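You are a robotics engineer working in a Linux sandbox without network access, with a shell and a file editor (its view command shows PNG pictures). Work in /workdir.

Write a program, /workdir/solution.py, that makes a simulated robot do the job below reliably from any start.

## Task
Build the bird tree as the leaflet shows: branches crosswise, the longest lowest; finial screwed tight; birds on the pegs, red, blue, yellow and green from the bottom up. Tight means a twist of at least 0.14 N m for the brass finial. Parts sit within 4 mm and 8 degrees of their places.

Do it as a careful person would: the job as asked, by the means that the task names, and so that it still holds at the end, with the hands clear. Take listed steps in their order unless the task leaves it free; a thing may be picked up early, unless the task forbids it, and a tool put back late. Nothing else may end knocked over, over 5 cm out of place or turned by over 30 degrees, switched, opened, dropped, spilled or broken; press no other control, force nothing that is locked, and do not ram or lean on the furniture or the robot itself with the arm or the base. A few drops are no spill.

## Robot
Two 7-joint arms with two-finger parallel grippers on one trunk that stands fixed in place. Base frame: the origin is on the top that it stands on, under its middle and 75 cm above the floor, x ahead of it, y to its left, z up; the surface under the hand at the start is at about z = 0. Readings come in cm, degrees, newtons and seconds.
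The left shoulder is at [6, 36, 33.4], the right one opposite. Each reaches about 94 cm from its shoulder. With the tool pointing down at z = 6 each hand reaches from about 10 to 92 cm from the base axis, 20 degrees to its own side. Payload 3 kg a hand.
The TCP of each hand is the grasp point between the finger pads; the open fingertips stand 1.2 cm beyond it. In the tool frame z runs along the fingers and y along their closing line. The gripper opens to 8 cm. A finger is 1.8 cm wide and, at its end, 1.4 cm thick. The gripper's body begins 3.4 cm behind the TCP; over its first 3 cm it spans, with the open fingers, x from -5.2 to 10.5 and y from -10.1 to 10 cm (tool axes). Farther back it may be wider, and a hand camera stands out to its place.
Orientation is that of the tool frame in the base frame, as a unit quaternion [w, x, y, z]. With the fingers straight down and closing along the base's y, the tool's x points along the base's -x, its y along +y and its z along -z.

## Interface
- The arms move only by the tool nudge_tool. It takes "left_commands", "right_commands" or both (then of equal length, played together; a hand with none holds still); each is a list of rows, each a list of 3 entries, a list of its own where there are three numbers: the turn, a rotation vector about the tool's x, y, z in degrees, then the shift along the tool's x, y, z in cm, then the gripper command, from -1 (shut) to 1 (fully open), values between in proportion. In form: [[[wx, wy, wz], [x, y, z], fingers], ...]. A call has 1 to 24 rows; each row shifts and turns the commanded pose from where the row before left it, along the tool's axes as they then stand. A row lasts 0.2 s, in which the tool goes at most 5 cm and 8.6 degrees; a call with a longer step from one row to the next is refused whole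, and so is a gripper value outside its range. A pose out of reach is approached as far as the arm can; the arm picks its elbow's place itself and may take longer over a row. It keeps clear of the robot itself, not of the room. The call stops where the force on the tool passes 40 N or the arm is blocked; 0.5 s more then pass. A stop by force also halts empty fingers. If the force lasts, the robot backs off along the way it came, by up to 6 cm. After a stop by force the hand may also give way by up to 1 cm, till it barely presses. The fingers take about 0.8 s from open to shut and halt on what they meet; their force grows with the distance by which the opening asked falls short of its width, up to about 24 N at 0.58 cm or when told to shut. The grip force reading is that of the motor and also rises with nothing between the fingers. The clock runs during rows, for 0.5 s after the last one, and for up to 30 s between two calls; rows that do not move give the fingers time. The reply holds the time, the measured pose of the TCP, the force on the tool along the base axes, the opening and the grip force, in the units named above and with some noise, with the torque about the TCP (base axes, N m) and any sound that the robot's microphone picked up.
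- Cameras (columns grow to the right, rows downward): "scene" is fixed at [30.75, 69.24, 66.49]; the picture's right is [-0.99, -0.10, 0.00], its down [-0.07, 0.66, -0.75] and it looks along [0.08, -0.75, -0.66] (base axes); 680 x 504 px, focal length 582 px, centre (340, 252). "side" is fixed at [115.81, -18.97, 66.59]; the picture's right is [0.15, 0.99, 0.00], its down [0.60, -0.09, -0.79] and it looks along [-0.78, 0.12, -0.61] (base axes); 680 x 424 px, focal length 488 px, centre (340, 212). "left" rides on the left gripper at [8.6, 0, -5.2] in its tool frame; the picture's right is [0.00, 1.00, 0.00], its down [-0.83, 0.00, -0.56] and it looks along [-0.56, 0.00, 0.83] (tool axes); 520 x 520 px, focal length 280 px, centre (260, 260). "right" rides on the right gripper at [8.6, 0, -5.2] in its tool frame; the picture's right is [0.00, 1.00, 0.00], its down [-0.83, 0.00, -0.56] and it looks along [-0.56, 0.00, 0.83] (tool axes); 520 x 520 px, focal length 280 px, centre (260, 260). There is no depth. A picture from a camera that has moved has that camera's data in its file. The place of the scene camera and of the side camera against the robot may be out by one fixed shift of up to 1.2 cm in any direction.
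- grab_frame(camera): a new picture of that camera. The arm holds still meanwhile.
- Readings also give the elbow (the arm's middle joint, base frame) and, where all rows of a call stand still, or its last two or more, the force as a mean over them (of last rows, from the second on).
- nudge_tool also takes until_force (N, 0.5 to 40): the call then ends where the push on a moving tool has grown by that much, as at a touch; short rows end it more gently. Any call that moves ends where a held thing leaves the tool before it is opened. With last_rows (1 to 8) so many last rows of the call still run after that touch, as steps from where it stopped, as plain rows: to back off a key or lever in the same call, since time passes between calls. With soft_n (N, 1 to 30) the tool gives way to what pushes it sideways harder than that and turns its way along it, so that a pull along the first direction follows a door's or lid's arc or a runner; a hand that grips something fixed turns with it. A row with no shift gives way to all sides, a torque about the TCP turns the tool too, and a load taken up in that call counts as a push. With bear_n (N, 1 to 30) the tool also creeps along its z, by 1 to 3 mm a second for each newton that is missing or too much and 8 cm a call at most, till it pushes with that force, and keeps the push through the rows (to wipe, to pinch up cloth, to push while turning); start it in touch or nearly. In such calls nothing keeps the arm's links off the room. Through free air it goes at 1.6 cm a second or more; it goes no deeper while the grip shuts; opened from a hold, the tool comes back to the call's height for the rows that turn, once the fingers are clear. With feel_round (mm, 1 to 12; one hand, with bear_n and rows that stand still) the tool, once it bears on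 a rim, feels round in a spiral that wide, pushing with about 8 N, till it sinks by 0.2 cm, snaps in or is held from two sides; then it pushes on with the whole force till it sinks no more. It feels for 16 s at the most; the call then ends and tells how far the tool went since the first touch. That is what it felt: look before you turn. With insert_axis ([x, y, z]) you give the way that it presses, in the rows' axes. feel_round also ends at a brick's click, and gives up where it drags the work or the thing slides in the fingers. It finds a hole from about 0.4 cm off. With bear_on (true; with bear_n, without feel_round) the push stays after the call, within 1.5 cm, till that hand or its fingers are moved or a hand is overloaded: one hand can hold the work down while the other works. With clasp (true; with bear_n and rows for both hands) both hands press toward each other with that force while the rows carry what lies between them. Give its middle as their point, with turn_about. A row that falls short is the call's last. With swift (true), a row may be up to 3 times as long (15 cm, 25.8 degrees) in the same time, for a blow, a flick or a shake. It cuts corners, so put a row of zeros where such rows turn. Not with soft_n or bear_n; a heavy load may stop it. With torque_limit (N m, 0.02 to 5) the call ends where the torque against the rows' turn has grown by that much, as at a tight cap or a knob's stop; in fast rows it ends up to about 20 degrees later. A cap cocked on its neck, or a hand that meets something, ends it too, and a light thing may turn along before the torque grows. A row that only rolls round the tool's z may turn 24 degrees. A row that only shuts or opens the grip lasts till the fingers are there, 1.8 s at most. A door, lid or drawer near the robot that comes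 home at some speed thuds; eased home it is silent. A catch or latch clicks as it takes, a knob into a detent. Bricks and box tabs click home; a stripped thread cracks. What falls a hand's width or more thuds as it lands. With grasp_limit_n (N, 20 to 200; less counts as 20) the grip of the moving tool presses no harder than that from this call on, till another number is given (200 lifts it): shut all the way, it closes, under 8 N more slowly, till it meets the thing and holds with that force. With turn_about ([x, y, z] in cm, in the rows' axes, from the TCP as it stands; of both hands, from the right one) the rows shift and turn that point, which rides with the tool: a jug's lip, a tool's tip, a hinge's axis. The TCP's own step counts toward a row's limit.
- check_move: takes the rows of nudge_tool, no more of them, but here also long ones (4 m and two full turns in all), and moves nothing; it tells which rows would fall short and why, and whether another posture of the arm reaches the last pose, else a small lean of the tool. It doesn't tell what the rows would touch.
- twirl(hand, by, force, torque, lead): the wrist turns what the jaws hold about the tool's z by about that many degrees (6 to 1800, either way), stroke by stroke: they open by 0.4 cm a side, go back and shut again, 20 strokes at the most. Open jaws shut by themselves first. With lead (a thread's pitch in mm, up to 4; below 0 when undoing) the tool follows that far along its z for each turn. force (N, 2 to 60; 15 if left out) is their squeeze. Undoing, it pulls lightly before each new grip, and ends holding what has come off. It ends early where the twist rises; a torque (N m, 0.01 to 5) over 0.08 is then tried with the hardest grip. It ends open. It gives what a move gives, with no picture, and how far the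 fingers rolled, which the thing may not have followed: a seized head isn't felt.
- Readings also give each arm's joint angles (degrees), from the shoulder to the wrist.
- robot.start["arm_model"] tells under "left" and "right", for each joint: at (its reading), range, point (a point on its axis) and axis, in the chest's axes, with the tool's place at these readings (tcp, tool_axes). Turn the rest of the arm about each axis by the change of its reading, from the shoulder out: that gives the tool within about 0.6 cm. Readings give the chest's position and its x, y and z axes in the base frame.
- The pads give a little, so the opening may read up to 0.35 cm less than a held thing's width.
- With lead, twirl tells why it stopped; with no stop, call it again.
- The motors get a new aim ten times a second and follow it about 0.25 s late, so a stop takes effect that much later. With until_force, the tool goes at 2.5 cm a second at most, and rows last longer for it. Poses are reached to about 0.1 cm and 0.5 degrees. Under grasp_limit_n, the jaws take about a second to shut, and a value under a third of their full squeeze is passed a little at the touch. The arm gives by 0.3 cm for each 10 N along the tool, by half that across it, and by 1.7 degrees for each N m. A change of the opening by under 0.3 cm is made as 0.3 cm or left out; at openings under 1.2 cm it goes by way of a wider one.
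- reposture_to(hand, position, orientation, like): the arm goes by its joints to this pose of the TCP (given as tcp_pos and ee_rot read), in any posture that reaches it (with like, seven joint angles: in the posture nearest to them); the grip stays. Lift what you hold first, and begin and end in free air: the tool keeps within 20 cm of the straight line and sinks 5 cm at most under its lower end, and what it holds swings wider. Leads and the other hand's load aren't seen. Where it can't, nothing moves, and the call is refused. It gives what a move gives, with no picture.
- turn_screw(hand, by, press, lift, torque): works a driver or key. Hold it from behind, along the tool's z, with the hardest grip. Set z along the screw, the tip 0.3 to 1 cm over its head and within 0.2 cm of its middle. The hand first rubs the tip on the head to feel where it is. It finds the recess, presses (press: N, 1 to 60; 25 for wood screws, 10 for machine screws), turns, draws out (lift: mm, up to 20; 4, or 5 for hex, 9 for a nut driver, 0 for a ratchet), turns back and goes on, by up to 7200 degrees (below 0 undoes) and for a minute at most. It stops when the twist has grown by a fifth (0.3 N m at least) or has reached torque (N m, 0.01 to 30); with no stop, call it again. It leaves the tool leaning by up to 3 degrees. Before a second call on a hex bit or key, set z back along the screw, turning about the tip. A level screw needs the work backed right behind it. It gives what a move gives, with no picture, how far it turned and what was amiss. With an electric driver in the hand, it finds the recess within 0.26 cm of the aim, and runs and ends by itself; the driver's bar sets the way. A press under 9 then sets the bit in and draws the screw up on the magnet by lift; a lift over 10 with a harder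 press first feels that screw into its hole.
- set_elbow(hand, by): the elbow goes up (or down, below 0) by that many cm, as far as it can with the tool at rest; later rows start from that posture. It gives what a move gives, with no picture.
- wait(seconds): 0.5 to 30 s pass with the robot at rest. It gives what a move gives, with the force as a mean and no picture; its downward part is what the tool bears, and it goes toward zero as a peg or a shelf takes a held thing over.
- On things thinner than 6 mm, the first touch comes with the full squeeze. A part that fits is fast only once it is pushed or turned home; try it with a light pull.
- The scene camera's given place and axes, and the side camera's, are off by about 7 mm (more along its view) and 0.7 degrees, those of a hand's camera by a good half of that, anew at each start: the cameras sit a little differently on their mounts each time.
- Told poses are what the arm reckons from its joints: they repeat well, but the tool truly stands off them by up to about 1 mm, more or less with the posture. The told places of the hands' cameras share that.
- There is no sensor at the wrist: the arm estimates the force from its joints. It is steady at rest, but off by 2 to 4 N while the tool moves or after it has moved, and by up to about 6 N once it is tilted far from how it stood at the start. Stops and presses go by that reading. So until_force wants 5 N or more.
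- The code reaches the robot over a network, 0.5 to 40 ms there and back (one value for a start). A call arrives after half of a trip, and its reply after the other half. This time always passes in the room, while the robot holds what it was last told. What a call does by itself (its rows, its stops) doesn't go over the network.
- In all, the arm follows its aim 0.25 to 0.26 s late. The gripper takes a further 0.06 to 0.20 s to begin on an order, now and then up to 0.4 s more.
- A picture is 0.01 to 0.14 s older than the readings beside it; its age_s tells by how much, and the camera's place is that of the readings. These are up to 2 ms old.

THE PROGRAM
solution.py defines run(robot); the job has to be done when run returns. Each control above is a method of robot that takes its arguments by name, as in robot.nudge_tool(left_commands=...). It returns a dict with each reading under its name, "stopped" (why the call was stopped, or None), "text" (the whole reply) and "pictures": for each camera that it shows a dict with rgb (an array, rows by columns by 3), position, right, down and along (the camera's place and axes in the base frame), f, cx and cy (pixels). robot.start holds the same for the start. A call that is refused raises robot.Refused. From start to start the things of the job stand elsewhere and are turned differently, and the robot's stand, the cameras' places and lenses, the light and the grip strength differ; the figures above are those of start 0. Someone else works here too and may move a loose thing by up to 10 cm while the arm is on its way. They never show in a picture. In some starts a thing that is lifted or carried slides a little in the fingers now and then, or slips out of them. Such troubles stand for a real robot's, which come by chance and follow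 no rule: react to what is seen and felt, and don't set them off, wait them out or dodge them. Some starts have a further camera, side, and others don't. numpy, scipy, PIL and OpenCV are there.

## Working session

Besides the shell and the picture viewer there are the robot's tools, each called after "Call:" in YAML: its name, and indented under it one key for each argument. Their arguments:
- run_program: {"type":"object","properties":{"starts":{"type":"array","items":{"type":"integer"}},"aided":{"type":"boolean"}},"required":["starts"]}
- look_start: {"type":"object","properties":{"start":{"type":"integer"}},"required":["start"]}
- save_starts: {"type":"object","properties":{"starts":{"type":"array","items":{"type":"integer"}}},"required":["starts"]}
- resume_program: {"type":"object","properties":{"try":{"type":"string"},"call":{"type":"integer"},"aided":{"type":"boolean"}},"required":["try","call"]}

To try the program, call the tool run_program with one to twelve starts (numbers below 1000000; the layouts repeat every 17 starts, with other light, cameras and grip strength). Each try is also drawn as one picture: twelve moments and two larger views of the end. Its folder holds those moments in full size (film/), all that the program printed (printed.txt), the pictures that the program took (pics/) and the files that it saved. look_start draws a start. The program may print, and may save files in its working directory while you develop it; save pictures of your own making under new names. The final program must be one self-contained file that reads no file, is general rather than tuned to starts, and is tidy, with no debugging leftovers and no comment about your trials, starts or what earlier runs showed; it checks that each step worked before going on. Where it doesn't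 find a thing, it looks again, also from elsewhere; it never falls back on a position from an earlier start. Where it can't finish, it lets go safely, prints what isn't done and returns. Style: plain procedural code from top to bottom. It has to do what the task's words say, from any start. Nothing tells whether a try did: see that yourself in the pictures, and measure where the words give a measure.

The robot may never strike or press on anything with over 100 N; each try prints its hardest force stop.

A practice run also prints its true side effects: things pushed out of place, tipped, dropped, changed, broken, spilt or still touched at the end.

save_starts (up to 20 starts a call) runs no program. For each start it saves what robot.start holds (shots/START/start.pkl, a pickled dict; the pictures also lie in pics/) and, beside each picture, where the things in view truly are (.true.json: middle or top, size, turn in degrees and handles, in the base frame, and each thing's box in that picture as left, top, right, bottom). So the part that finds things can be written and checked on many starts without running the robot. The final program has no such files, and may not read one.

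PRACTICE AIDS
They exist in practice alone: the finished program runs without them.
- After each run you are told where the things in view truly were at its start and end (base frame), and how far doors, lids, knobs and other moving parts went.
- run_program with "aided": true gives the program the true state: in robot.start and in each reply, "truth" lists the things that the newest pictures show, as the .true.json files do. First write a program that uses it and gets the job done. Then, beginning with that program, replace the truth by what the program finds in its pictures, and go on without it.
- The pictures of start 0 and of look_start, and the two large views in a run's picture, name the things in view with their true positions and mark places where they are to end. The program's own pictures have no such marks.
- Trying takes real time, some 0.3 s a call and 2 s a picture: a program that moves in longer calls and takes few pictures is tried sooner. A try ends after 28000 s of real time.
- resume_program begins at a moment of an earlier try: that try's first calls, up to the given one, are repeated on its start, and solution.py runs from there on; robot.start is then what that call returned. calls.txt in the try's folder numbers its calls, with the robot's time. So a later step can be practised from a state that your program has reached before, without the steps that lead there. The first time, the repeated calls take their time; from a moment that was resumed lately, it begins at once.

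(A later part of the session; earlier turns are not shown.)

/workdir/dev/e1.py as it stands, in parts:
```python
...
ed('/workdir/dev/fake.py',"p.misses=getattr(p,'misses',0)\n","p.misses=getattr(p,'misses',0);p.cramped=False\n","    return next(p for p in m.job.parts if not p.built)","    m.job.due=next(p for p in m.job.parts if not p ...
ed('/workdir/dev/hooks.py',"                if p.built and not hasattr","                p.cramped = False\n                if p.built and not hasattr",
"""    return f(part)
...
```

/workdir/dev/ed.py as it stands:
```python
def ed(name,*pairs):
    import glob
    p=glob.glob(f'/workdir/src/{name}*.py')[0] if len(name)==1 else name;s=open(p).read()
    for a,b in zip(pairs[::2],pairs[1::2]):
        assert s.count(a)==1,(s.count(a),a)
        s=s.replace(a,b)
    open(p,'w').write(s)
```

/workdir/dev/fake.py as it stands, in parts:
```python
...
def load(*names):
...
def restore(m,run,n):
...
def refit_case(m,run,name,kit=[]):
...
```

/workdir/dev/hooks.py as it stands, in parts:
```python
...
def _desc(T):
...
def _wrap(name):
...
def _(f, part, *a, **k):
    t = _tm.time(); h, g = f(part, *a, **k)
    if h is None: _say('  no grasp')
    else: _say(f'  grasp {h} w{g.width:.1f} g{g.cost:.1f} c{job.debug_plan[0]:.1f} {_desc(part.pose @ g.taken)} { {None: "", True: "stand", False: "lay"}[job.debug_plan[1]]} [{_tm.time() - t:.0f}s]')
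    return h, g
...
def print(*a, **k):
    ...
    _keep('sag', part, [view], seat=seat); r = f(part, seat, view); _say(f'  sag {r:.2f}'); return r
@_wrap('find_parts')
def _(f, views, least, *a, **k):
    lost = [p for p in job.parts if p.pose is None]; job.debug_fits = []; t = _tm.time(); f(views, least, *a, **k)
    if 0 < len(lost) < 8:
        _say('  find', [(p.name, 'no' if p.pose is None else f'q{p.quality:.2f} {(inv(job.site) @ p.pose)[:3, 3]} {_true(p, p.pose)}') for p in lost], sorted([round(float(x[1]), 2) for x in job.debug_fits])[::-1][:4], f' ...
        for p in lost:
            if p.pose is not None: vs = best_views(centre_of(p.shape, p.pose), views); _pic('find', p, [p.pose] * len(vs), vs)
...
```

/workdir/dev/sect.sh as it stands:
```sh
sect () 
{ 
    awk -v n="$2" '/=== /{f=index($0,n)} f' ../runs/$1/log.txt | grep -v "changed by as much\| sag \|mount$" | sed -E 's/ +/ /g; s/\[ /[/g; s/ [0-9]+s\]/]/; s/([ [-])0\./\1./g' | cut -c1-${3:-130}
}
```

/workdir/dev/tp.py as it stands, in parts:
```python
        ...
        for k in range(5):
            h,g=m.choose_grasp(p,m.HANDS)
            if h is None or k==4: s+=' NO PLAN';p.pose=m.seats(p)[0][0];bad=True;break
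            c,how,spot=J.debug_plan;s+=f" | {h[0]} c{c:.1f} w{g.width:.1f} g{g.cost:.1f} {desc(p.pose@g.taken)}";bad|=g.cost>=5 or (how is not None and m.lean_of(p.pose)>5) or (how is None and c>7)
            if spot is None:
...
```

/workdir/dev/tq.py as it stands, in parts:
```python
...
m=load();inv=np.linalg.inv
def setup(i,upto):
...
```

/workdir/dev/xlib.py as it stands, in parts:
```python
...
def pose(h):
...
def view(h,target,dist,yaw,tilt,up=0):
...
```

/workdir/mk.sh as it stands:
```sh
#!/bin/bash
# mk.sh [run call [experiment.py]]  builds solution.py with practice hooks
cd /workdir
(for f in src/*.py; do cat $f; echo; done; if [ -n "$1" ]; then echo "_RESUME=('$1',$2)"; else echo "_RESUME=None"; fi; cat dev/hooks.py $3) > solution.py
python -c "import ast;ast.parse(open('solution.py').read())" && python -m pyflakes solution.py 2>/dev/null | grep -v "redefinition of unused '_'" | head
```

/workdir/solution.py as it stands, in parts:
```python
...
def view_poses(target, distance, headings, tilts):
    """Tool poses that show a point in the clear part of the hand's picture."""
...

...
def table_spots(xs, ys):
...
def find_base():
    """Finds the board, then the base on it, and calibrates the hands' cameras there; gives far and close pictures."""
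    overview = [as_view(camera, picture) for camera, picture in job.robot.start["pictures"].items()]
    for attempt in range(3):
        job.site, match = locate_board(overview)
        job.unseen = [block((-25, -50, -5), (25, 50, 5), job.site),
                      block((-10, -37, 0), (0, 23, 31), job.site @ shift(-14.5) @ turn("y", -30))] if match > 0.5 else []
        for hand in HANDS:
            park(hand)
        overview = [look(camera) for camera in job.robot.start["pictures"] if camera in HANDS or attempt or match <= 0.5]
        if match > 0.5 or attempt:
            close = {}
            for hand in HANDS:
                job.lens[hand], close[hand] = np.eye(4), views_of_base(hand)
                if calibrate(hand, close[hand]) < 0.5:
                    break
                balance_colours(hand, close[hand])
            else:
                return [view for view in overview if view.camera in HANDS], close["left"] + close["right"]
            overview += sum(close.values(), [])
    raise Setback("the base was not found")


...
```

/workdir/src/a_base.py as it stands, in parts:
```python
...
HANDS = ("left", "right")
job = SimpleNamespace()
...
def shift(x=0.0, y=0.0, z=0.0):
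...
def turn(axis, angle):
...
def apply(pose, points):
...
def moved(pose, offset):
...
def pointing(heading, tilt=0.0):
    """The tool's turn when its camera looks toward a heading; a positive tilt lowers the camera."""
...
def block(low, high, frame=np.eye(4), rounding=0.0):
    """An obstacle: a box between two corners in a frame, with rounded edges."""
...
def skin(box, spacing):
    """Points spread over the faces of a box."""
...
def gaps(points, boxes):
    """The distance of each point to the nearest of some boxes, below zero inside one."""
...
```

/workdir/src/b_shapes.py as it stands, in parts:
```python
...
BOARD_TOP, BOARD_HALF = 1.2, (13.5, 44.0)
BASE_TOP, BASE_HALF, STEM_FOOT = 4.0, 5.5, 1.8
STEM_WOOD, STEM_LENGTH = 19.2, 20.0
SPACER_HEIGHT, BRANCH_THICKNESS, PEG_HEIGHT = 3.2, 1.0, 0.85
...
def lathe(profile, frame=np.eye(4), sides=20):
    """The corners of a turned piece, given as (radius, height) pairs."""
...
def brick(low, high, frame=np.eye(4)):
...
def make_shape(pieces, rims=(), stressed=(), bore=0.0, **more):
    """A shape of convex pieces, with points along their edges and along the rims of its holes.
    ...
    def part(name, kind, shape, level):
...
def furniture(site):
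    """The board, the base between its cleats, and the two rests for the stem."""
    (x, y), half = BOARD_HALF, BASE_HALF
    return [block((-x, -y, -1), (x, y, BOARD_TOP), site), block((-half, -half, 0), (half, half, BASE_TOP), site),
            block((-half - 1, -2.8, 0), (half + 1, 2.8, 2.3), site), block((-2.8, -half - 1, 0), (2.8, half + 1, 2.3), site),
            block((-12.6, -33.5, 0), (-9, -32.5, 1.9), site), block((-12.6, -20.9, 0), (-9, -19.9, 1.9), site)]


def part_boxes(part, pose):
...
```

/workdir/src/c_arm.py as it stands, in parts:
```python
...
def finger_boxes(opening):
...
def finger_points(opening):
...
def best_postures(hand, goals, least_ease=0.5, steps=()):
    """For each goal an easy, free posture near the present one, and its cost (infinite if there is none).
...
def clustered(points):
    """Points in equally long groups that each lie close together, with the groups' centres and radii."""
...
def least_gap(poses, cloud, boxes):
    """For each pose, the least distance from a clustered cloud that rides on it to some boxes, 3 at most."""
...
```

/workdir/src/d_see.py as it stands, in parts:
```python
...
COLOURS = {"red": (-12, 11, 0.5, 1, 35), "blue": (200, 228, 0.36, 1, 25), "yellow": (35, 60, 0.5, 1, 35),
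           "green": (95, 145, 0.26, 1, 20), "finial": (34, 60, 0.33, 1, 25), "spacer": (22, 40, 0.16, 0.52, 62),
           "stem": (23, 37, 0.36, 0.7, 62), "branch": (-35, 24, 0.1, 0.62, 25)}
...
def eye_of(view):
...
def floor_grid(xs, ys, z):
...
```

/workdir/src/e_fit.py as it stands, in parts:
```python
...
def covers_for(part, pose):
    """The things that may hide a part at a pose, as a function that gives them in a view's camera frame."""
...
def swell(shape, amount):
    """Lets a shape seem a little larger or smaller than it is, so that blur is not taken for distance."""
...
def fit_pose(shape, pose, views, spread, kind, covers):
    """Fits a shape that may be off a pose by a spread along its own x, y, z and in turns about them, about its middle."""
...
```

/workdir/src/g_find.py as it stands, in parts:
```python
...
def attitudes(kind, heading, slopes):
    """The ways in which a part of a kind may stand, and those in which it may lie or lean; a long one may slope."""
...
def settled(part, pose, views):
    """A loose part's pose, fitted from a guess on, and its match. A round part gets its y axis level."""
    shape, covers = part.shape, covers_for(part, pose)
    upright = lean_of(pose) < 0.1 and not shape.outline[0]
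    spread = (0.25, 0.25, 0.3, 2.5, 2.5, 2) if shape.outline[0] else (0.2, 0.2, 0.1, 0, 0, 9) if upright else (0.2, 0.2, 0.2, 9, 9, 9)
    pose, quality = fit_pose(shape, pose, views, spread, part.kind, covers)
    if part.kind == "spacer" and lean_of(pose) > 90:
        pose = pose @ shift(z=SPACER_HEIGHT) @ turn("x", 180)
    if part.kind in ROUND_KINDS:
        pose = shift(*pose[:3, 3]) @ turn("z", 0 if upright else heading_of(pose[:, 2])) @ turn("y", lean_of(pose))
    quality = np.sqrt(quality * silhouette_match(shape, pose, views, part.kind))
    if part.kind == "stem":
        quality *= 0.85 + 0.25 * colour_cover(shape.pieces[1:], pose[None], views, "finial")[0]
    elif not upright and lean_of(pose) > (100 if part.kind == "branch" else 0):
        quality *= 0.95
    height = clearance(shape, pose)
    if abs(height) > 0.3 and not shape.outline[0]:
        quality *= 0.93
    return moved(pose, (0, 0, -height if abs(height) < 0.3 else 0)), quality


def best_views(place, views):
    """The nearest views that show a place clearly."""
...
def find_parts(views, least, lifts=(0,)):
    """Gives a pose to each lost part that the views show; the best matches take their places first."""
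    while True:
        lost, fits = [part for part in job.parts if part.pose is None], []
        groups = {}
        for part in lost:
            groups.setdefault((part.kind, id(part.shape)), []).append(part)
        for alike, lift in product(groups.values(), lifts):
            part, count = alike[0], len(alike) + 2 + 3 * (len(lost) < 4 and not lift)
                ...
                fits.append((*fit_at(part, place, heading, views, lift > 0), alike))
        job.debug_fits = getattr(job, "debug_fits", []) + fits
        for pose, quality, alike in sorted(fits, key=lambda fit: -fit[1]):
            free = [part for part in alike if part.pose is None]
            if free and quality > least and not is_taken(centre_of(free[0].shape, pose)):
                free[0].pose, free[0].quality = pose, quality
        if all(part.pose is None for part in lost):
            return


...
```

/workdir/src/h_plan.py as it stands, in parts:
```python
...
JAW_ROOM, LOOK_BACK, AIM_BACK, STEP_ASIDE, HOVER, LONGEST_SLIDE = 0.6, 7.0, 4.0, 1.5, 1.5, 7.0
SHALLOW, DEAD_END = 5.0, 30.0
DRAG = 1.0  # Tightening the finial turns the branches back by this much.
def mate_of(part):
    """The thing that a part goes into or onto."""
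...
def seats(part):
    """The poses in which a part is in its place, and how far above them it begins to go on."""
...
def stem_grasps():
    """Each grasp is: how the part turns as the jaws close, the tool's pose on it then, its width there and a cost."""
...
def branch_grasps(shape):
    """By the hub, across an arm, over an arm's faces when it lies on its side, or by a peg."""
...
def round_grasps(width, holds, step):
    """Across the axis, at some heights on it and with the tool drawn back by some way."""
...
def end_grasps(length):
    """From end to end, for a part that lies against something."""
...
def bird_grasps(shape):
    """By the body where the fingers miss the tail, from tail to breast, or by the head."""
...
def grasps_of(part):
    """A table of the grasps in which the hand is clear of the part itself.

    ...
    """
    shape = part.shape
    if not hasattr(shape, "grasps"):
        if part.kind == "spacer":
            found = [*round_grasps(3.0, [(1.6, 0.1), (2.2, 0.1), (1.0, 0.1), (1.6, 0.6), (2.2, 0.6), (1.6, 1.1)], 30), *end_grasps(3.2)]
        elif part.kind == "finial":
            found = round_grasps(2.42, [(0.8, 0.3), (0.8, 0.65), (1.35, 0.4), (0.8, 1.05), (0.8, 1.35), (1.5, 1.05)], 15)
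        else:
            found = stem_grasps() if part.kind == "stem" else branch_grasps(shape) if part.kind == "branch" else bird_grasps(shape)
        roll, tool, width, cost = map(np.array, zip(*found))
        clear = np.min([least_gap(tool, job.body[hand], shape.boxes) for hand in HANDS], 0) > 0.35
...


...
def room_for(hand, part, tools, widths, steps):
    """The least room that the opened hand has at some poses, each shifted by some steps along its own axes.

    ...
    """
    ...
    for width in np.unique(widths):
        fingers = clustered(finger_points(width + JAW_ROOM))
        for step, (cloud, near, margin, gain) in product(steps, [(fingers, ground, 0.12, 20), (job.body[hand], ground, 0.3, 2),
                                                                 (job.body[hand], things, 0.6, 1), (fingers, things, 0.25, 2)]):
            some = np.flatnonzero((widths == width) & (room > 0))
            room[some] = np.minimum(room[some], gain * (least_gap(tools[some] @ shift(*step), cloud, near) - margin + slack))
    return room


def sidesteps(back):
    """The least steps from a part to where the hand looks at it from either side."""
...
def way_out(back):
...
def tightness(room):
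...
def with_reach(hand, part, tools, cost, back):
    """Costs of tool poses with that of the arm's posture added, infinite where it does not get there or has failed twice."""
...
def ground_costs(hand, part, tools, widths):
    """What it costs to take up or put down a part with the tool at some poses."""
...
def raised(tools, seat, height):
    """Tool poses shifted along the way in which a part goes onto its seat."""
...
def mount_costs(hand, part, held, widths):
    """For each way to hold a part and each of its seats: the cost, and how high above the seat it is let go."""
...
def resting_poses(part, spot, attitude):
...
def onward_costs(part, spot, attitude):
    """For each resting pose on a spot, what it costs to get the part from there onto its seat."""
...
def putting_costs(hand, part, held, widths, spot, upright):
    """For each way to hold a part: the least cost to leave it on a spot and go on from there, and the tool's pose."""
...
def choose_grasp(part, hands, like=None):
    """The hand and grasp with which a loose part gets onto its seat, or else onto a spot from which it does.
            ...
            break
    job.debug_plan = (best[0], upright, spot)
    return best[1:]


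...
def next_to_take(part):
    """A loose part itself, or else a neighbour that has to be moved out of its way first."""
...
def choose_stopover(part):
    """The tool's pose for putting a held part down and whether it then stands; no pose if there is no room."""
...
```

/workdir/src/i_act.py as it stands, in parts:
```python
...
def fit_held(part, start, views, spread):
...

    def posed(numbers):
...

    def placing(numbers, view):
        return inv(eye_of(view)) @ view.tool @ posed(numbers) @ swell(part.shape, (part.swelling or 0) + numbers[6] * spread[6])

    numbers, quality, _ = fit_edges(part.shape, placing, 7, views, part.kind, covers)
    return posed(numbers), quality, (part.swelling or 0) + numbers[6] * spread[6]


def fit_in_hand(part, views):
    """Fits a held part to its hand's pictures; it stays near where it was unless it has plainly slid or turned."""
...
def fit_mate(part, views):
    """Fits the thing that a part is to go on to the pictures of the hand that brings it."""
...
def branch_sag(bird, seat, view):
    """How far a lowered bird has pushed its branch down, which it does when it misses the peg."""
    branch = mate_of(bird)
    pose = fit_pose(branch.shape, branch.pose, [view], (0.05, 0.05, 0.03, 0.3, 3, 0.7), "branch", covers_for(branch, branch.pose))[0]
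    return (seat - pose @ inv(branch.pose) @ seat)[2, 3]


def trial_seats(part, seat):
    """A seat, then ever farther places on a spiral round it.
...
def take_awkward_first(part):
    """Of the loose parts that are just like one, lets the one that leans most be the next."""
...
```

```bash
cd /workdir/dev; . ./sect.sh; sect 016_start34 "first yellow" 140 | head -8; sect 015_start17 "yellow" 140 | grep "===\|grasp\|SETB" | head; cat > d21.py <<'E'
from tq import *
np.set_printoptions(precision=2,suppress=True,linewidth=170)
setup(0,0);J=m.job
for p in J.parts:
    m.take_awkward_first(p);J.due=p;J.worked_out={}
    if 'yellow' in p.name:
        print(p.name,p.pose[:3,3]);G=m.grasps_of(p);T=p.pose@G.taken
        for cr in (False,True):
            p.cramped=cr;print(cr,[int(np.isfinite(m.ground_costs(h,p,T,G.width)).sum()) for h in m.HANDS],m.choose_grasp(p,m.HANDS)[0],J.debug_plan[:2])
        p.cramped=False
        for h in m.HANDS:
            d=np.flatnonzero(T[:,2,2]<-.45);d=d[m.room_for(h,p,T[d],G.width[d],m.way_out(7))>0]
            for le in (.45,.3,.1,0): print(h,len(d),le,np.isfinite(m.best_postures(h,T[d],le,m.sidesteps(7))[1]).sum(),end=' | ')
        print()
    p.pose=m.seats(p)[0][0];p.built=True
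E
OMP_NUM_THREADS=1 python d21.py
```

```text
[466] === first yellow bird [-15.77 36.13 . ] lean 0 real 1696
[466] grasp right w2.8 g0.3 c7.5 (-15.5 36.0 1.8 h160 t-37 r0) stand [3s]
[473] refit first yellow bird q0.75/0.75 moved [-. .01 -. ] rot 0 
[473] grasp right w2.8 g0.3 c7.0 (-15.5 36.0 1.8 h160 t-37 r0) stand [0s]
[475] feel (-15.5 36.0 1.8 h160 t-37 r0) short .00 off [.16 -.25 .01] F [.0, .6, .3] w3.63
[478] in hand q0.68 w2.54 d[-.02 .05 -.06] r[1.31 -.57 -.78] 
[478] seat None
[478] put_down
[1060] === first yellow bird [-15.79 36.12 . ] lean 0 real 2967
[1060] grasp right w2.8 g0.3 c7.6 (-15.4 36.0 1.7 h160 t-37 r0) stand [2s]
[1067] grasp right w2.8 g0.3 c7.1 (-15.5 36.0 1.8 h160 t-37 r0) stand [0s]
[1079] grasp right w3.5 g1.4 c3.7 (10.7 -18.4 3.4 h-165 t-15 r7) [3s]
[1084] grasp right w3.5 g1.4 c3.5 (10.8 -18.4 3.4 h-164 t-30 r7) [0s]
[1103] === second yellow bird lost real 3040
[1113] grasp right w3.5 g1.4 c3.6 (9.4 11.8 3.4 h-175 t-30 r-7) [2s]
[1118] grasp right w3.5 g1.4 c3.5 (9.4 11.8 3.4 h-174 t-38 r-7) [0s]
first yellow bird [ 5.34 11.16  0.  ]
False [0, 0] None (inf, False)
True [0, 3] right (np.float64(7.111376745300761), True)
left 4 0.45 0 | left 4 0.3 0 | left 4 0.1 0 | left 4 0 0 | right 4 0.45 1 | right 4 0.3 3 | right 4 0.1 3 | right 4 0 3 | 
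second yellow bird [34.2  11.87  1.2 ]
False [263, 407] right (np.float64(3.809602319372715), None)
True [409, 513] right (np.float64(3.4926955290002595), None)
left 570 0.45 290 | left 570 0.3 330 | left 570 0.1 398 | left 570 0 436 | right 570 0.45 431 | right 570 0.3 439 | right 570 0.1 453 | right 570 0 460 | 
```

```bash
cd /workdir/dev; cat > d22.py <<'E'
from fake import *
np.set_printoptions(precision=2,suppress=True,linewidth=170)
m=load();J=m.job;inv=np.linalg.inv;K=m.kit
kit=[];m.kit=lambda: kit or kit.extend(K()) or kit
def count(p,lim,back,aside):
    G=m.grasps_of(p);T=p.pose@G.taken;m.STEP_ASIDE=aside;n=[]
    for h in m.HANDS:
        cost=np.full(len(T),np.inf);d=np.flatnonzero(T[:,2,2]<lim);r=m.room_for(h,p,T[d],G.width[d],m.way_out(back));cost[d]=m.tightness(r)
        n+=[int((r>0).sum()),int(np.isfinite(m.with_reach(h,p,T,cost,back)).sum())]
    return np.array([n[0]+n[2],n[1]+n[3]])
V=[(-.45,7,1.5),(-.1,7,1.5),(-.45,4,1.5),(-.1,4,0.8)]
p=restore(m,'016_start34',466);J.failed=[];p.cramped=True;P=p.pose;rng=np.random.default_rng(0)
for k in range(6):
    p.pose=m.moved(P,(*rng.normal(size=2)*.15,0))@m.turn('z',rng.normal()*8);print([count(p,*v) for v in V])
for f in ('near','peg'):
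    R=[]
    for run,n,P in pickle.load(open(f'bad_{f}.pkl','rb'))[:70]:
        p=restore(m,run,n);J.failed=[];p.cramped=True;p.pose=P
        for h in m.HANDS: J.now[h+'_joint angles']=J.rest[h]
        R.append([count(p,*v)>0 for v in V])
    print(f,len(R),np.sum(R,0).tolist())
E
OMP_NUM_THREADS=1 python d22.py
```

```text
[array([35,  3]), array([35,  3]), array([43,  7]), array([43,  7])]
[array([25,  2]), array([25,  2]), array([32,  6]), array([36,  8])]
[array([35,  1]), array([35,  1]), array([40,  3]), array([52,  5])]
[array([19,  4]), array([19,  4]), array([26,  4]), array([36,  8])]
[array([24,  4]), array([24,  4]), array([30,  8]), array([30,  8])]
[array([29,  2]), array([29,  2]), array([34,  6]), array([35,  6])]
near 24 [[5, 0], [5, 0], [6, 2], [6, 2]]
peg 70 [[8, 0], [18, 4], [10, 2], [22, 9]]
```

```bash
cd /workdir/dev; cat > e3.py <<'E'
from ed import ed
ed('g','''        job.debug_fits = getattr(job, "debug_fits", []) + fits
''','','free[0].pose, free[0].quality = pose, quality','free[0].pose = pose')
ed('h','''    job.debug_plan = (best[0], upright, spot)
''','')
ed('/workdir/dev/hooks.py',
""" c{job.debug_plan[0]:.1f} {_desc(part.pose @ g.taken)} { {None: "", True: "stand", False: "lay"}[job.debug_plan[1]]} [""",""" {_desc(part.pose @ g.taken)} [""",
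"f'q{p.quality:.2f} {","f'{",
"@_wrap('find_parts')","""@_wrap('fit_at')
def _(f, *a, **k):
    r = f(*a, **k); job.debug_fits = getattr(job, 'debug_fits', []) + [r]; return r
@_wrap('find_parts')""")
ed('/workdir/dev/tp.py',"h,g=m.choose_grasp(p,m.HANDS)\n","q=m.next_to_take(p);s+=' CRAMPED'*p.cramped+' NEIGHBOUR'*(q is not p);h,g=m.choose_grasp(p,m.HANDS);p.cramped=False\n",
"c,how,spot=J.debug_plan;","p.hand=h;c=m.mount_costs(h,p,g.held[None],np.array([g.width]))[0].min();p.hand=None;spot=how=None if np.isfinite(c) else 1;")
E
PYTHONPATH=. python e3.py; cd ../src; awk 'length>120{n++} END{print n}' *.py;  awk 'length>120{print FILENAME":"FNR": "$0}' *.py | sed 's/_[a-z]*\.py//'
```

```text
41
b:73:     pieces = [brick((-0.58, -0.58, 0.02), (0.58, 0.58, STEM_WOOD - 0.02)), lathe([(0.25, STEM_WOOD), (0.25, STEM_LENGTH)], sides=12)]
b:74:     return make_shape(pieces, stressed=[1], middle=np.array([0, 0, 9.6]), outline=(9.0, 0.65), boxes=[block((-0.6, -0.6, 0), (0.6, 0.6, STEM_LENGTH))])
b:136:             block((-half - 1, -2.8, 0), (half + 1, 2.8, 2.3), site), block((-2.8, -half - 1, 0), (2.8, half + 1, 2.3), site),
c:142:     groups = np.array([np.resize(group[first:first + 24], (24, 3)) for group in groups for first in range(0, len(group), 24)])
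d:105:         view.kinds = {name: (hue > first) & (hue < last) & (strength > weakest) & (strength < strongest) & (light > dark)
e:164:             known[id(view)] = [(back @ box[0], box[1] - 0.06, box[2]) for box in boxes if gaps(sight, [box]).min() < size + 0.7]
e:181:     """Fits a shape that may be off a pose by a spread along its own x, y, z and in turns about them, about its middle."""
f:6:     return np.array([shift(*target) @ pointing(heading, tilt) @ shift(*-spot) for heading in headings for tilt in tilts])
f:76:                       block((-10, -37, 0), (0, 23, 31), job.site @ shift(-14.5) @ turn("y", -30))] if match > 0.5 else []
f:79:         overview = [look(camera) for camera in job.robot.start["pictures"] if camera in HANDS or attempt or match <= 0.5]
g:90:            [turn("z", toward) @ turn("y", lean) @ turn("z", roll) for lean in leans for toward in range(0, 360, 24) for roll in rolls]
g:128:     spread = (0.25, 0.25, 0.3, 2.5, 2.5, 2) if shape.outline[0] else (0.2, 0.2, 0.1, 0, 0, 9) if upright else (0.2, 0.2, 0.2, 9, 9, 9)
g:161:     """The poses in which a shape, turned in some ways, is some lifts off the ground with its middle over some points."""
g:224:     taken = [box for part in job.parts if part.pose is not None and part.hand is None for box in part_boxes(part, part.pose)]
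h:23:         perched = [other.pose[:3, 3] for other in job.parts if other.kind == part.kind and other.built and other is not part]
h:30:         height, turns = height + SPACER_HEIGHT, [forward @ turn("z", DRAG) @ about for about in quarters[1 - part.level % 2::2]]
h:68:         yield np.eye(4), shift(z=length / 2) @ turn("z", side) @ turn("x", 90) @ pointing(flip, pitch) @ shift(z=-back), length, SHALLOW + 0.5
h:74:     gap = least_gap(inv(np.array([grasp[1] for grasp in body])), clustered(skin(shape.boxes[2], 0.2)), finger_boxes(2.75))
h:76:     for off, flip, pitch, back in product(np.arange(-22.5, 23, 7.5), (90, 270), np.arange(-135, 136, 7.5), (0, 0.4, 0.8)):
h:77:         yield (np.eye(4), shift(-0.4, 0, 1.85) @ turn("z", off) @ turn("y", -7) @ pointing(flip, pitch) @ shift(z=-back), 3.5,
h:80:         yield np.eye(4), shift(0.3, 0, 2.84) @ pointing(side + flip, pitch) @ shift(z=-0.75), 1.74, SHALLOW + 1 + abs(pitch) / 60
h:92:             found = [*round_grasps(3.0, [(1.6, 0.1), (2.2, 0.1), (1.0, 0.1), (1.6, 0.6), (2.2, 0.6), (1.6, 1.1)], 30), *end_grasps(3.2)]
h:94:             found = round_grasps(2.42, [(0.8, 0.3), (0.8, 0.65), (1.35, 0.4), (0.8, 1.05), (0.8, 1.35), (1.5, 1.05)], 15)
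h:96:             found = stem_grasps() if part.kind == "stem" else branch_grasps(shape) if part.kind == "branch" else bird_grasps(shape)
h:118:         for step, (cloud, near, margin, gain) in product(steps, [(fingers, ground, 0.12, 20), (job.body[hand], ground, 0.3, 2),
h:119:                                                                  (job.body[hand], things, 0.6, 1), (fingers, things, 0.25, 2)]):
h:121:             room[some] = np.minimum(room[some], gain * (least_gap(tools[some] @ shift(*step), cloud, near) - margin + slack))
h:139:     """Costs of tool poses with that of the arm's posture added, infinite where it does not get there or has failed twice."""
h:187:     highest = min(LONGEST_SLIDE, max(entry - 3, 0)) if part.kind in ("spacer", "branch") else 0.5 * (part.kind == "finial")
h:196:     cost = with_reach(hand, part, raised(tools, poses[0], entry + HOVER), cost + 0.8 * np.maximum(0.5 - tools[:, 2, 0], 0), AIM_BACK)
h:202:     spots = apply(job.site, floor_grid(np.array([-9.0, -4, 0, 4, 10.5]), np.arange(-38.0, 39, 4), BOARD_TOP).reshape(-1, 3))
h:221:     return [(moved(part.pose, -part.pose[:3, 3]) @ turn("z", roll), 0, height) for roll in rolls for height in (0.1, 0.7)]
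h:242:                 cost[some] = np.minimum(cost[some], putting_costs(hand, part, grasps.held[some], grasps.width[some], spot, True)[0])
h:255:             cost = cost + ground_costs(hand, part, tools, np.tile(grasps.width, len(poses))).reshape(len(poses), len(grasps))
h:266:         poses, costs = resting_poses(part, spot, attitude), onward_costs(part, spot, attitude) + abs(tilt) / 6 + 2 * height
i:76:         return inv(eye_of(view)) @ view.tool @ posed(numbers) @ swell(part.shape, (part.swelling or 0) + numbers[6] * spread[6])
i:106:     spread = {None: (0.1, 0.1, 0.05, 0, 0, 0.3), "stem": (0.15, 0.15, 0.07, 0.8, 0.8, 2), "branch": (0.15, 0.15, 0.12, 0.5, tilt, 2.5)}
i:136:     paths = [np.array([moved(tool, way / norm(way) * step) for step in np.linspace(0, distance, 7)[1:]]) for way in ways]
i:257:     pose = fit_pose(branch.shape, branch.pose, [view], (0.05, 0.05, 0.03, 0.3, 3, 0.7), "branch", covers_for(branch, branch.pose))[0]
i:272:     return [moved(seat, axes @ (turn("z", 137.5 * k)[:3, 0] * spacing) * np.sqrt(k)) @ turn("z", twist * ((k + 1) % 3 - 1))
i:280:     engaged = {"stem": entry - 0.6, "spacer": entry - 1.3, "branch": entry - 1.3, "finial": entry + 0.1}.get(part.kind, 0.35)
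```

```bash
cd /workdir/dev; cat > reg.py <<'E'
from fake import *
import hashlib
m=load();J=m.job;out=[]
def H(*a): out.append(hashlib.md5(b''.join(np.nan_to_num(np.asarray(x,float),posinf=1e9).round(4).__add__(0.0).tobytes() for x in a)).hexdigest()[:4])
for run,n in (('016_start34',466),('019_start38',503),('019_start40',59)):
    p=restore(m,run,n);J.failed=[]
    if n==59:
        for q in J.parts[:3]+J.parts[9:11]: G=m.grasps_of(q);H(G.taken,G.held,G.width,G.cost)
        H(*[b[0] for b in m.furniture(J.site)],*m.attitudes('red',3,[0]),m.view_poses(np.ones(3),3,[1,2],[3]))
    m.next_to_take(p);h,g=m.choose_grasp(p,m.HANDS);H(g.held,m.seats(p)[0])
    p.hand,p.in_hand,p.width=h,np.linalg.inv(g.held),g.width;H(m.choose_stopover(p)[0],*m.mount_costs(h,p,g.held[None],np.array([g.width])),m.trial_seats(p,m.seats(p)[0][0]))
for n in ('0662_mate',):
    p,V,D=refit_case(m,'019_start39',n);H(m.fit_mate(p,V),m.fit_in_hand(p,V),p.in_hand,m.branch_sag(p,m.seats(p)[0][0],V[0]),m.seats(J.parts[4])[0])
for n in ('0495_refit','0064_refit'):
    p,V,D=refit_case(m,'019_start36',n);H(*m.settled(p,p.pose,V))
print(*out)
E
export OMP_NUM_THREADS=1; python reg.py; cat > e4.py <<'E'
from ed import ed
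ed('b','''    pieces = [brick((-0.58, -0.58, 0.02), (0.58, 0.58, STEM_WOOD - 0.02)), lathe([(0.25, STEM_WOOD), (0.25, STEM_LENGTH)], sides=12)]
    return make_shape(pieces, stressed=[1], middle=np.array([0, 0, 9.6]), outline=(9.0, 0.65), boxes=[block((-0.6, -0.6, 0), (0.6, 0.6, STEM_LENGTH))])
''','''    wood = brick((-0.58, -0.58, 0.02), (0.58, 0.58, STEM_WOOD - 0.02))
    stud = lathe([(0.25, STEM_WOOD), (0.25, STEM_LENGTH)], sides=12)
    return make_shape([wood, stud], stressed=[1], middle=np.array([0, 0, 9.6]), outline=(9.0, 0.65),
                      boxes=[block((-0.6, -0.6, 0), (0.6, 0.6, STEM_LENGTH))])
''','''    (x, y), half = BOARD_HALF, BASE_HALF
''','''    (x, y), half, cleat = BOARD_HALF, BASE_HALF, BASE_HALF + 1
''','''block((-half - 1, -2.8, 0), (half + 1, 2.8, 2.3), site), block((-2.8, -half - 1, 0), (2.8, half + 1, 2.3), site),''',
'''block((-cleat, -2.8, 0), (cleat, 2.8, 2.3), site), block((-2.8, -cleat, 0), (2.8, cleat, 2.3), site),''')
ed('c','''    groups = np.array([np.resize(group[first:first + 24], (24, 3)) for group in groups for first in range(0, len(group), 24)])
''','''    groups = np.array([np.resize(group[first:first + 24], (24, 3))
                       for group in groups for first in range(0, len(group), 24)])
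''')
ed('d','''        view.kinds = {name: (hue > first) & (hue < last) & (strength > weakest) & (strength < strongest) & (light > dark)
                      for name, (first, last, weakest, strongest, dark) in COLOURS.items()}''',
'''        view.kinds = {name: (hue > first) & (hue < last) & (strength > pale) & (strength < vivid) & (light > dark)
                      for name, (first, last, pale, vivid, dark) in COLOURS.items()}''')
ed('e','''            known[id(view)] = [(back @ box[0], box[1] - 0.06, box[2]) for box in boxes if gaps(sight, [box]).min() < size + 0.7]
''','''            near = [box for box in boxes if gaps(sight, [box]).min() < size + 0.7]
            known[id(view)] = [(back @ frame, half - 0.06, rounding) for frame, half, rounding in near]
''','''"""Fits a shape that may be off a pose by a spread along its own x, y, z and in turns about them, about its middle."""''',
'''"""Fits a shape that may be off a pose by a spread: along its own x, y, z, and in turns about its middle."""''')
ed('f','''    return np.array([shift(*target) @ pointing(heading, tilt) @ shift(*-spot) for heading in headings for tilt in tilts])
''','''    return np.array([shift(*target) @ pointing(*way) @ shift(*-spot) for way in product(headings, tilts)])
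''','''        job.unseen = [block((-25, -50, -5), (25, 50, 5), job.site),
                      block((-10, -37, 0), (0, 23, 31), job.site @ shift(-14.5) @ turn("y", -30))] if match > 0.5 else []
''','''        found, leaning = match > 0.5, job.site @ shift(-14.5) @ turn("y", -30)
        job.unseen = [block((-25, -50, -5), (25, 50, 5), job.site), block((-10, -37, 0), (0, 23, 31), leaning)] * found
''','''if camera in HANDS or attempt or match <= 0.5]
        if match > 0.5 or attempt:''','''if camera in HANDS or attempt or not found]
        if found or attempt:''','found, leaning = match > 0.5,','found, leaning = bool(match > 0.5),')
ed('g','''    return [turn("z", roll) for roll in rolls], \\
           [turn("z", toward) @ turn("y", lean) @ turn("z", roll) for lean in leans for toward in range(0, 360, 24) for roll in rolls]
''','''    lying = [turn("z", toward) @ turn("y", lean) @ turn("z", roll)
             for lean, toward, roll in product(leans, range(0, 360, 24), rolls)]
    return [turn("z", roll) for roll in rolls], lying
''','''    spread = (0.25, 0.25, 0.3, 2.5, 2.5, 2) if shape.outline[0] else (0.2, 0.2, 0.1, 0, 0, 9) if upright else (0.2, 0.2, 0.2, 9, 9, 9)
''','''    if shape.outline[0]:
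        spread = (0.25, 0.25, 0.3, 2.5, 2.5, 2)
    else:
        spread = (0.2, 0.2, 0.1, 0, 0, 9) if upright else (0.2, 0.2, 0.2, 9, 9, 9)
''','''"""The poses in which a shape, turned in some ways, is some lifts off the ground with its middle over some points."""''',
'''"""The poses of a shape that is turned in some ways, some lifts off the ground, its middle over some points."""''',
'''    taken = [box for part in job.parts if part.pose is not None and part.hand is None for box in part_boxes(part, part.pose)]
    return gaps(place[None], taken)[0] < 0.1''','''    known = [part for part in job.parts if part.pose is not None and part.hand is None]
    return any(gaps(place[None], part_boxes(part, part.pose))[0] < 0.1 for part in known)''')
ed('h','''        perched = [other.pose[:3, 3] for other in job.parts if other.kind == part.kind and other.built and other is not part]
        return np.array([peg for peg in pegs if all(norm(peg[:3, 3] - foot) > 4 for foot in perched)]), PEG_HEIGHT
''','''        perched = [other.pose for other in job.parts if other.kind == part.kind and other.built and other is not part]
        return np.array([peg for peg in pegs if all(norm((peg - pose)[:3, 3]) > 4 for pose in perched)]), PEG_HEIGHT
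''','''        height, turns = height + SPACER_HEIGHT, [forward @ turn("z", DRAG) @ about for about in quarters[1 - part.level % 2::2]]
''','''        height += SPACER_HEIGHT
        turns = [forward @ turn("z", DRAG) @ about for about in quarters[1 - part.level % 2::2]]
''','''        yield np.eye(4), shift(z=length / 2) @ turn("z", side) @ turn("x", 90) @ pointing(flip, pitch) @ shift(z=-back), length, SHALLOW + 0.5
''','''        across = shift(z=length / 2) @ turn("z", side) @ turn("x", 90)
        yield np.eye(4), across @ pointing(flip, pitch) @ shift(z=-back), length, SHALLOW + 0.5
''','''    gap = least_gap(inv(np.array([grasp[1] for grasp in body])), clustered(skin(shape.boxes[2], 0.2)), finger_boxes(2.75))
''','''    tail = clustered(skin(shape.boxes[2], 0.2))
    gap = least_gap(inv(np.array([grasp[1] for grasp in body])), tail, finger_boxes(2.75))
''','''    for off, flip, pitch, back in product(np.arange(-22.5, 23, 7.5), (90, 270), np.arange(-135, 136, 7.5), (0, 0.4, 0.8)):
        yield (np.eye(4), shift(-0.4, 0, 1.85) @ turn("z", off) @ turn("y", -7) @ pointing(flip, pitch) @ shift(z=-back), 3.5,
               1 + abs(off) / 12 + back)
''','''    offs, pitches = np.arange(-22.5, 23, 7.5), np.arange(-135, 136, 7.5)
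    for off, flip, pitch, back in product(offs, (90, 270), pitches, (0, 0.4, 0.8)):
        lengthwise = shift(-0.4, 0, 1.85) @ turn("z", off) @ turn("y", -7)
        yield np.eye(4), lengthwise @ pointing(flip, pitch) @ shift(z=-back), 3.5, 1 + abs(off) / 12 + back
''','''        yield np.eye(4), shift(0.3, 0, 2.84) @ pointing(side + flip, pitch) @ shift(z=-0.75), 1.74, SHALLOW + 1 + abs(pitch) / 60
''','''        head = shift(0.3, 0, 2.84) @ pointing(side + flip, pitch)
        yield np.eye(4), head @ shift(z=-0.75), 1.74, SHALLOW + 1 + abs(pitch) / 60
''','''        if part.kind == "spacer":
            found = [*round_grasps(3.0, [(1.6, 0.1), (2.2, 0.1), (1.0, 0.1), (1.6, 0.6), (2.2, 0.6), (1.6, 1.1)], 30), *end_grasps(3.2)]
        elif part.kind == "finial":
            found = round_grasps(2.42, [(0.8, 0.3), (0.8, 0.65), (1.35, 0.4), (0.8, 1.05), (0.8, 1.35), (1.5, 1.05)], 15)
        else:
            found = stem_grasps() if part.kind == "stem" else branch_grasps(shape) if part.kind == "branch" else bird_grasps(shape)
''','''        if part.kind == "stem":
            found = stem_grasps()
        elif part.kind == "spacer":
            holds = [(1.6, 0.1), (2.2, 0.1), (1.0, 0.1), (1.6, 0.6), (2.2, 0.6), (1.6, 1.1)]
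            found = [*round_grasps(3.0, holds, 30), *end_grasps(SPACER_HEIGHT)]
        elif part.kind == "finial":
            holds = [(0.8, 0.3), (0.8, 0.65), (1.35, 0.4), (0.8, 1.05), (0.8, 1.35), (1.5, 1.05)]
            found = round_grasps(2.42, holds, 15)
        else:
            found = branch_grasps(shape) if part.kind == "branch" else bird_grasps(shape)
''','''        fingers = clustered(finger_points(width + JAW_ROOM))
        for step, (cloud, near, margin, gain) in product(steps, [(fingers, ground, 0.12, 20), (job.body[hand], ground, 0.3, 2),
                                                                 (job.body[hand], things, 0.6, 1), (fingers, things, 0.25, 2)]):
            some = np.flatnonzero((widths == width) & (room > 0))
            room[some] = np.minimum(room[some], gain * (least_gap(tools[some] @ shift(*step), cloud, near) - margin + slack))
''','''        fingers, body = clustered(finger_points(width + JAW_ROOM)), job.body[hand]
        pairs = (fingers, ground, 0.12, 20), (body, ground, 0.3, 2), (body, things, 0.6, 1), (fingers, things, 0.25, 2)
        for step, (cloud, near, margin, gain) in product(steps, pairs):
            some = np.flatnonzero((widths == width) & (room > 0))
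            gap = least_gap(tools[some] @ shift(*step), cloud, near)
            room[some] = np.minimum(room[some], gain * (gap - margin + slack))
''','''"""Costs of tool poses with that of the arm's posture added, infinite where it does not get there or has failed twice."""''',
'''"""Adds the cost of the arm's posture to those of tool poses; infinite out of reach or after two failures there."""''',
'''    highest = min(LONGEST_SLIDE, max(entry - 3, 0)) if part.kind in ("spacer", "branch") else 0.5 * (part.kind == "finial")
''','''    longest = min(LONGEST_SLIDE, max(entry - 3, 0))
    highest = {"spacer": longest, "branch": longest, "finial": 0.5}.get(part.kind, 0.0)
''','''    cost = with_reach(hand, part, raised(tools, poses[0], entry + HOVER), cost + 0.8 * np.maximum(0.5 - tools[:, 2, 0], 0), AIM_BACK)
''','''    cost += 0.8 * np.maximum(0.5 - tools[:, 2, 0], 0)
    cost = with_reach(hand, part, raised(tools, poses[0], entry + HOVER), cost, AIM_BACK)
''','''    spots = apply(job.site, floor_grid(np.array([-9.0, -4, 0, 4, 10.5]), np.arange(-38.0, 39, 4), BOARD_TOP).reshape(-1, 3))
''','''    spots = np.array(table_spots((-9, -4, 0, 4, 10.5), range(-38, 39, 4))) + (0, 0, BOARD_TOP)
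''','''    return [(moved(part.pose, -part.pose[:3, 3]) @ turn("z", roll), 0, height) for roll in rolls for height in (0.1, 0.7)]
''','''    attitude = moved(part.pose, -part.pose[:3, 3])
    return [(attitude @ turn("z", roll), 0, height) for roll in rolls for height in (0.1, 0.7)]
''','''                cost[some] = np.minimum(cost[some], putting_costs(hand, part, grasps.held[some], grasps.width[some], spot, True)[0])
''','''                righting = putting_costs(hand, part, grasps.held[some], grasps.width[some], spot, True)[0]
                cost[some] = np.minimum(cost[some], righting)
''','''            cost = cost + ground_costs(hand, part, tools, np.tile(grasps.width, len(poses))).reshape(len(poses), len(grasps))
            least = np.minimum(least, cost.min(1, initial=np.inf))
''','''            taking = ground_costs(hand, part, tools, np.tile(grasps.width, len(poses))).reshape(len(poses), len(grasps))
            least = np.minimum(least, (cost + taking).min(1, initial=np.inf))
''','''        poses, costs = resting_poses(part, spot, attitude), onward_costs(part, spot, attitude) + abs(tilt) / 6 + 2 * height
''','''        poses = resting_poses(part, spot, attitude)
        costs = onward_costs(part, spot, attitude) + abs(tilt) / 6 + 2 * height
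''')
ed('i','''    def placing(numbers, view):
        return inv(eye_of(view)) @ view.tool @ posed(numbers) @ swell(part.shape, (part.swelling or 0) + numbers[6] * spread[6])
''','''    def swelling(numbers):
        return (part.swelling or 0) + numbers[6] * spread[6]

    def placing(numbers, view):
        return inv(eye_of(view)) @ view.tool @ posed(numbers) @ swell(part.shape, swelling(numbers))
''','return posed(numbers), quality, (part.swelling or 0) + numbers[6] * spread[6]','return posed(numbers), quality, swelling(numbers)',
'''    spread = {None: (0.1, 0.1, 0.05, 0, 0, 0.3), "stem": (0.15, 0.15, 0.07, 0.8, 0.8, 2), "branch": (0.15, 0.15, 0.12, 0.5, tilt, 2.5)}
''','''    spread = {None: (0.1, 0.1, 0.05, 0, 0, 0.3), "stem": (0.15, 0.15, 0.07, 0.8, 0.8, 2),
              "branch": (0.15, 0.15, 0.12, 0.5, tilt, 2.5)}
''','''    paths = [np.array([moved(tool, way / norm(way) * step) for step in np.linspace(0, distance, 7)[1:]]) for way in ways]
''','''    steps = np.linspace(0, distance, 7)[1:]
    paths = [np.array([moved(tool, way / norm(way) * step) for step in steps]) for way in ways]
''','''    branch = mate_of(bird)
    pose = fit_pose(branch.shape, branch.pose, [view], (0.05, 0.05, 0.03, 0.3, 3, 0.7), "branch", covers_for(branch, branch.pose))[0]
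''','''    branch, spread = mate_of(bird), (0.05, 0.05, 0.03, 0.3, 3, 0.7)
    pose = fit_pose(branch.shape, branch.pose, [view], spread, "branch", covers_for(branch, branch.pose))[0]
''','''    return [moved(seat, axes @ (turn("z", 137.5 * k)[:3, 0] * spacing) * np.sqrt(k)) @ turn("z", twist * ((k + 1) % 3 - 1))
            for k in range(count)]
''','''    offsets = [axes @ (turn("z", 137.5 * k)[:3, 0] * spacing) * np.sqrt(k) for k in range(count)]
    return [moved(seat, offset) @ turn("z", twist * ((k + 1) % 3 - 1)) for k, offset in enumerate(offsets)]
''','''    engaged = {"stem": entry - 0.6, "spacer": entry - 1.3, "branch": entry - 1.3, "finial": entry + 0.1}.get(part.kind, 0.35)
''','''    engaged = entry - {"stem": 0.6, "spacer": 1.3, "branch": 1.3, "finial": -0.1}.get(part.kind, 0.5)
''')
E
PYTHONPATH=. python e4.py; python reg.py; cd ../src; awk 'length>120{print FILENAME":"FNR": "$0}' *.py | sed 's/_[a-z]*\.py//'
```

```text
f4a0 3e7f 0b01 ca5d 24b5 eb12 4f48 dfce 912b 2df5 db23 0a39 9d41 dd49 3fe8
f4a0 3e7f 0b01 ca5d 24b5 eb12 4f48 dfce 912b 2df5 db23 0a39 9d41 dd49 3fe8
```

```bash
cd /workdir; ./mk.sh; grep -h "not where it was\|lies otherwise" runs/01[56]*/log.txt | sed 's/.*SETBACK//' | sort | uniq -c; grep -H "left the tool\|slipped out" runs/01[56]*/log.txt | grep SETBACK | cut -c6-90
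```

```text
      1  12 cm branch: it lies otherwise than it did
      1  15 cm branch: it lies otherwise than it did
      1  20 cm branch: it lies otherwise than it did
      2  23 cm branch: it lies otherwise than it did
      1  first blue bird: it lies otherwise than it did
      1  first red bird: it is not where it was
      1  first yellow bird: it lies otherwise than it did
      2  spacer 3: it lies otherwise than it did
      1  spacer 4: it lies otherwise than it did
015_start19/log.txt:[106 164s]   SETBACK spacer 1: stopped in row 3 (right hand): the
015_start31/log.txt:[428 503s]   SETBACK 23 cm branch: stopped (right hand): the held
016_start28/log.txt:[131 201s]   SETBACK 23 cm branch: stopped (right hand): the held
016_start30/log.txt:[252 395s]   SETBACK 15 cm branch: stopped in row 4 (right hand):
```

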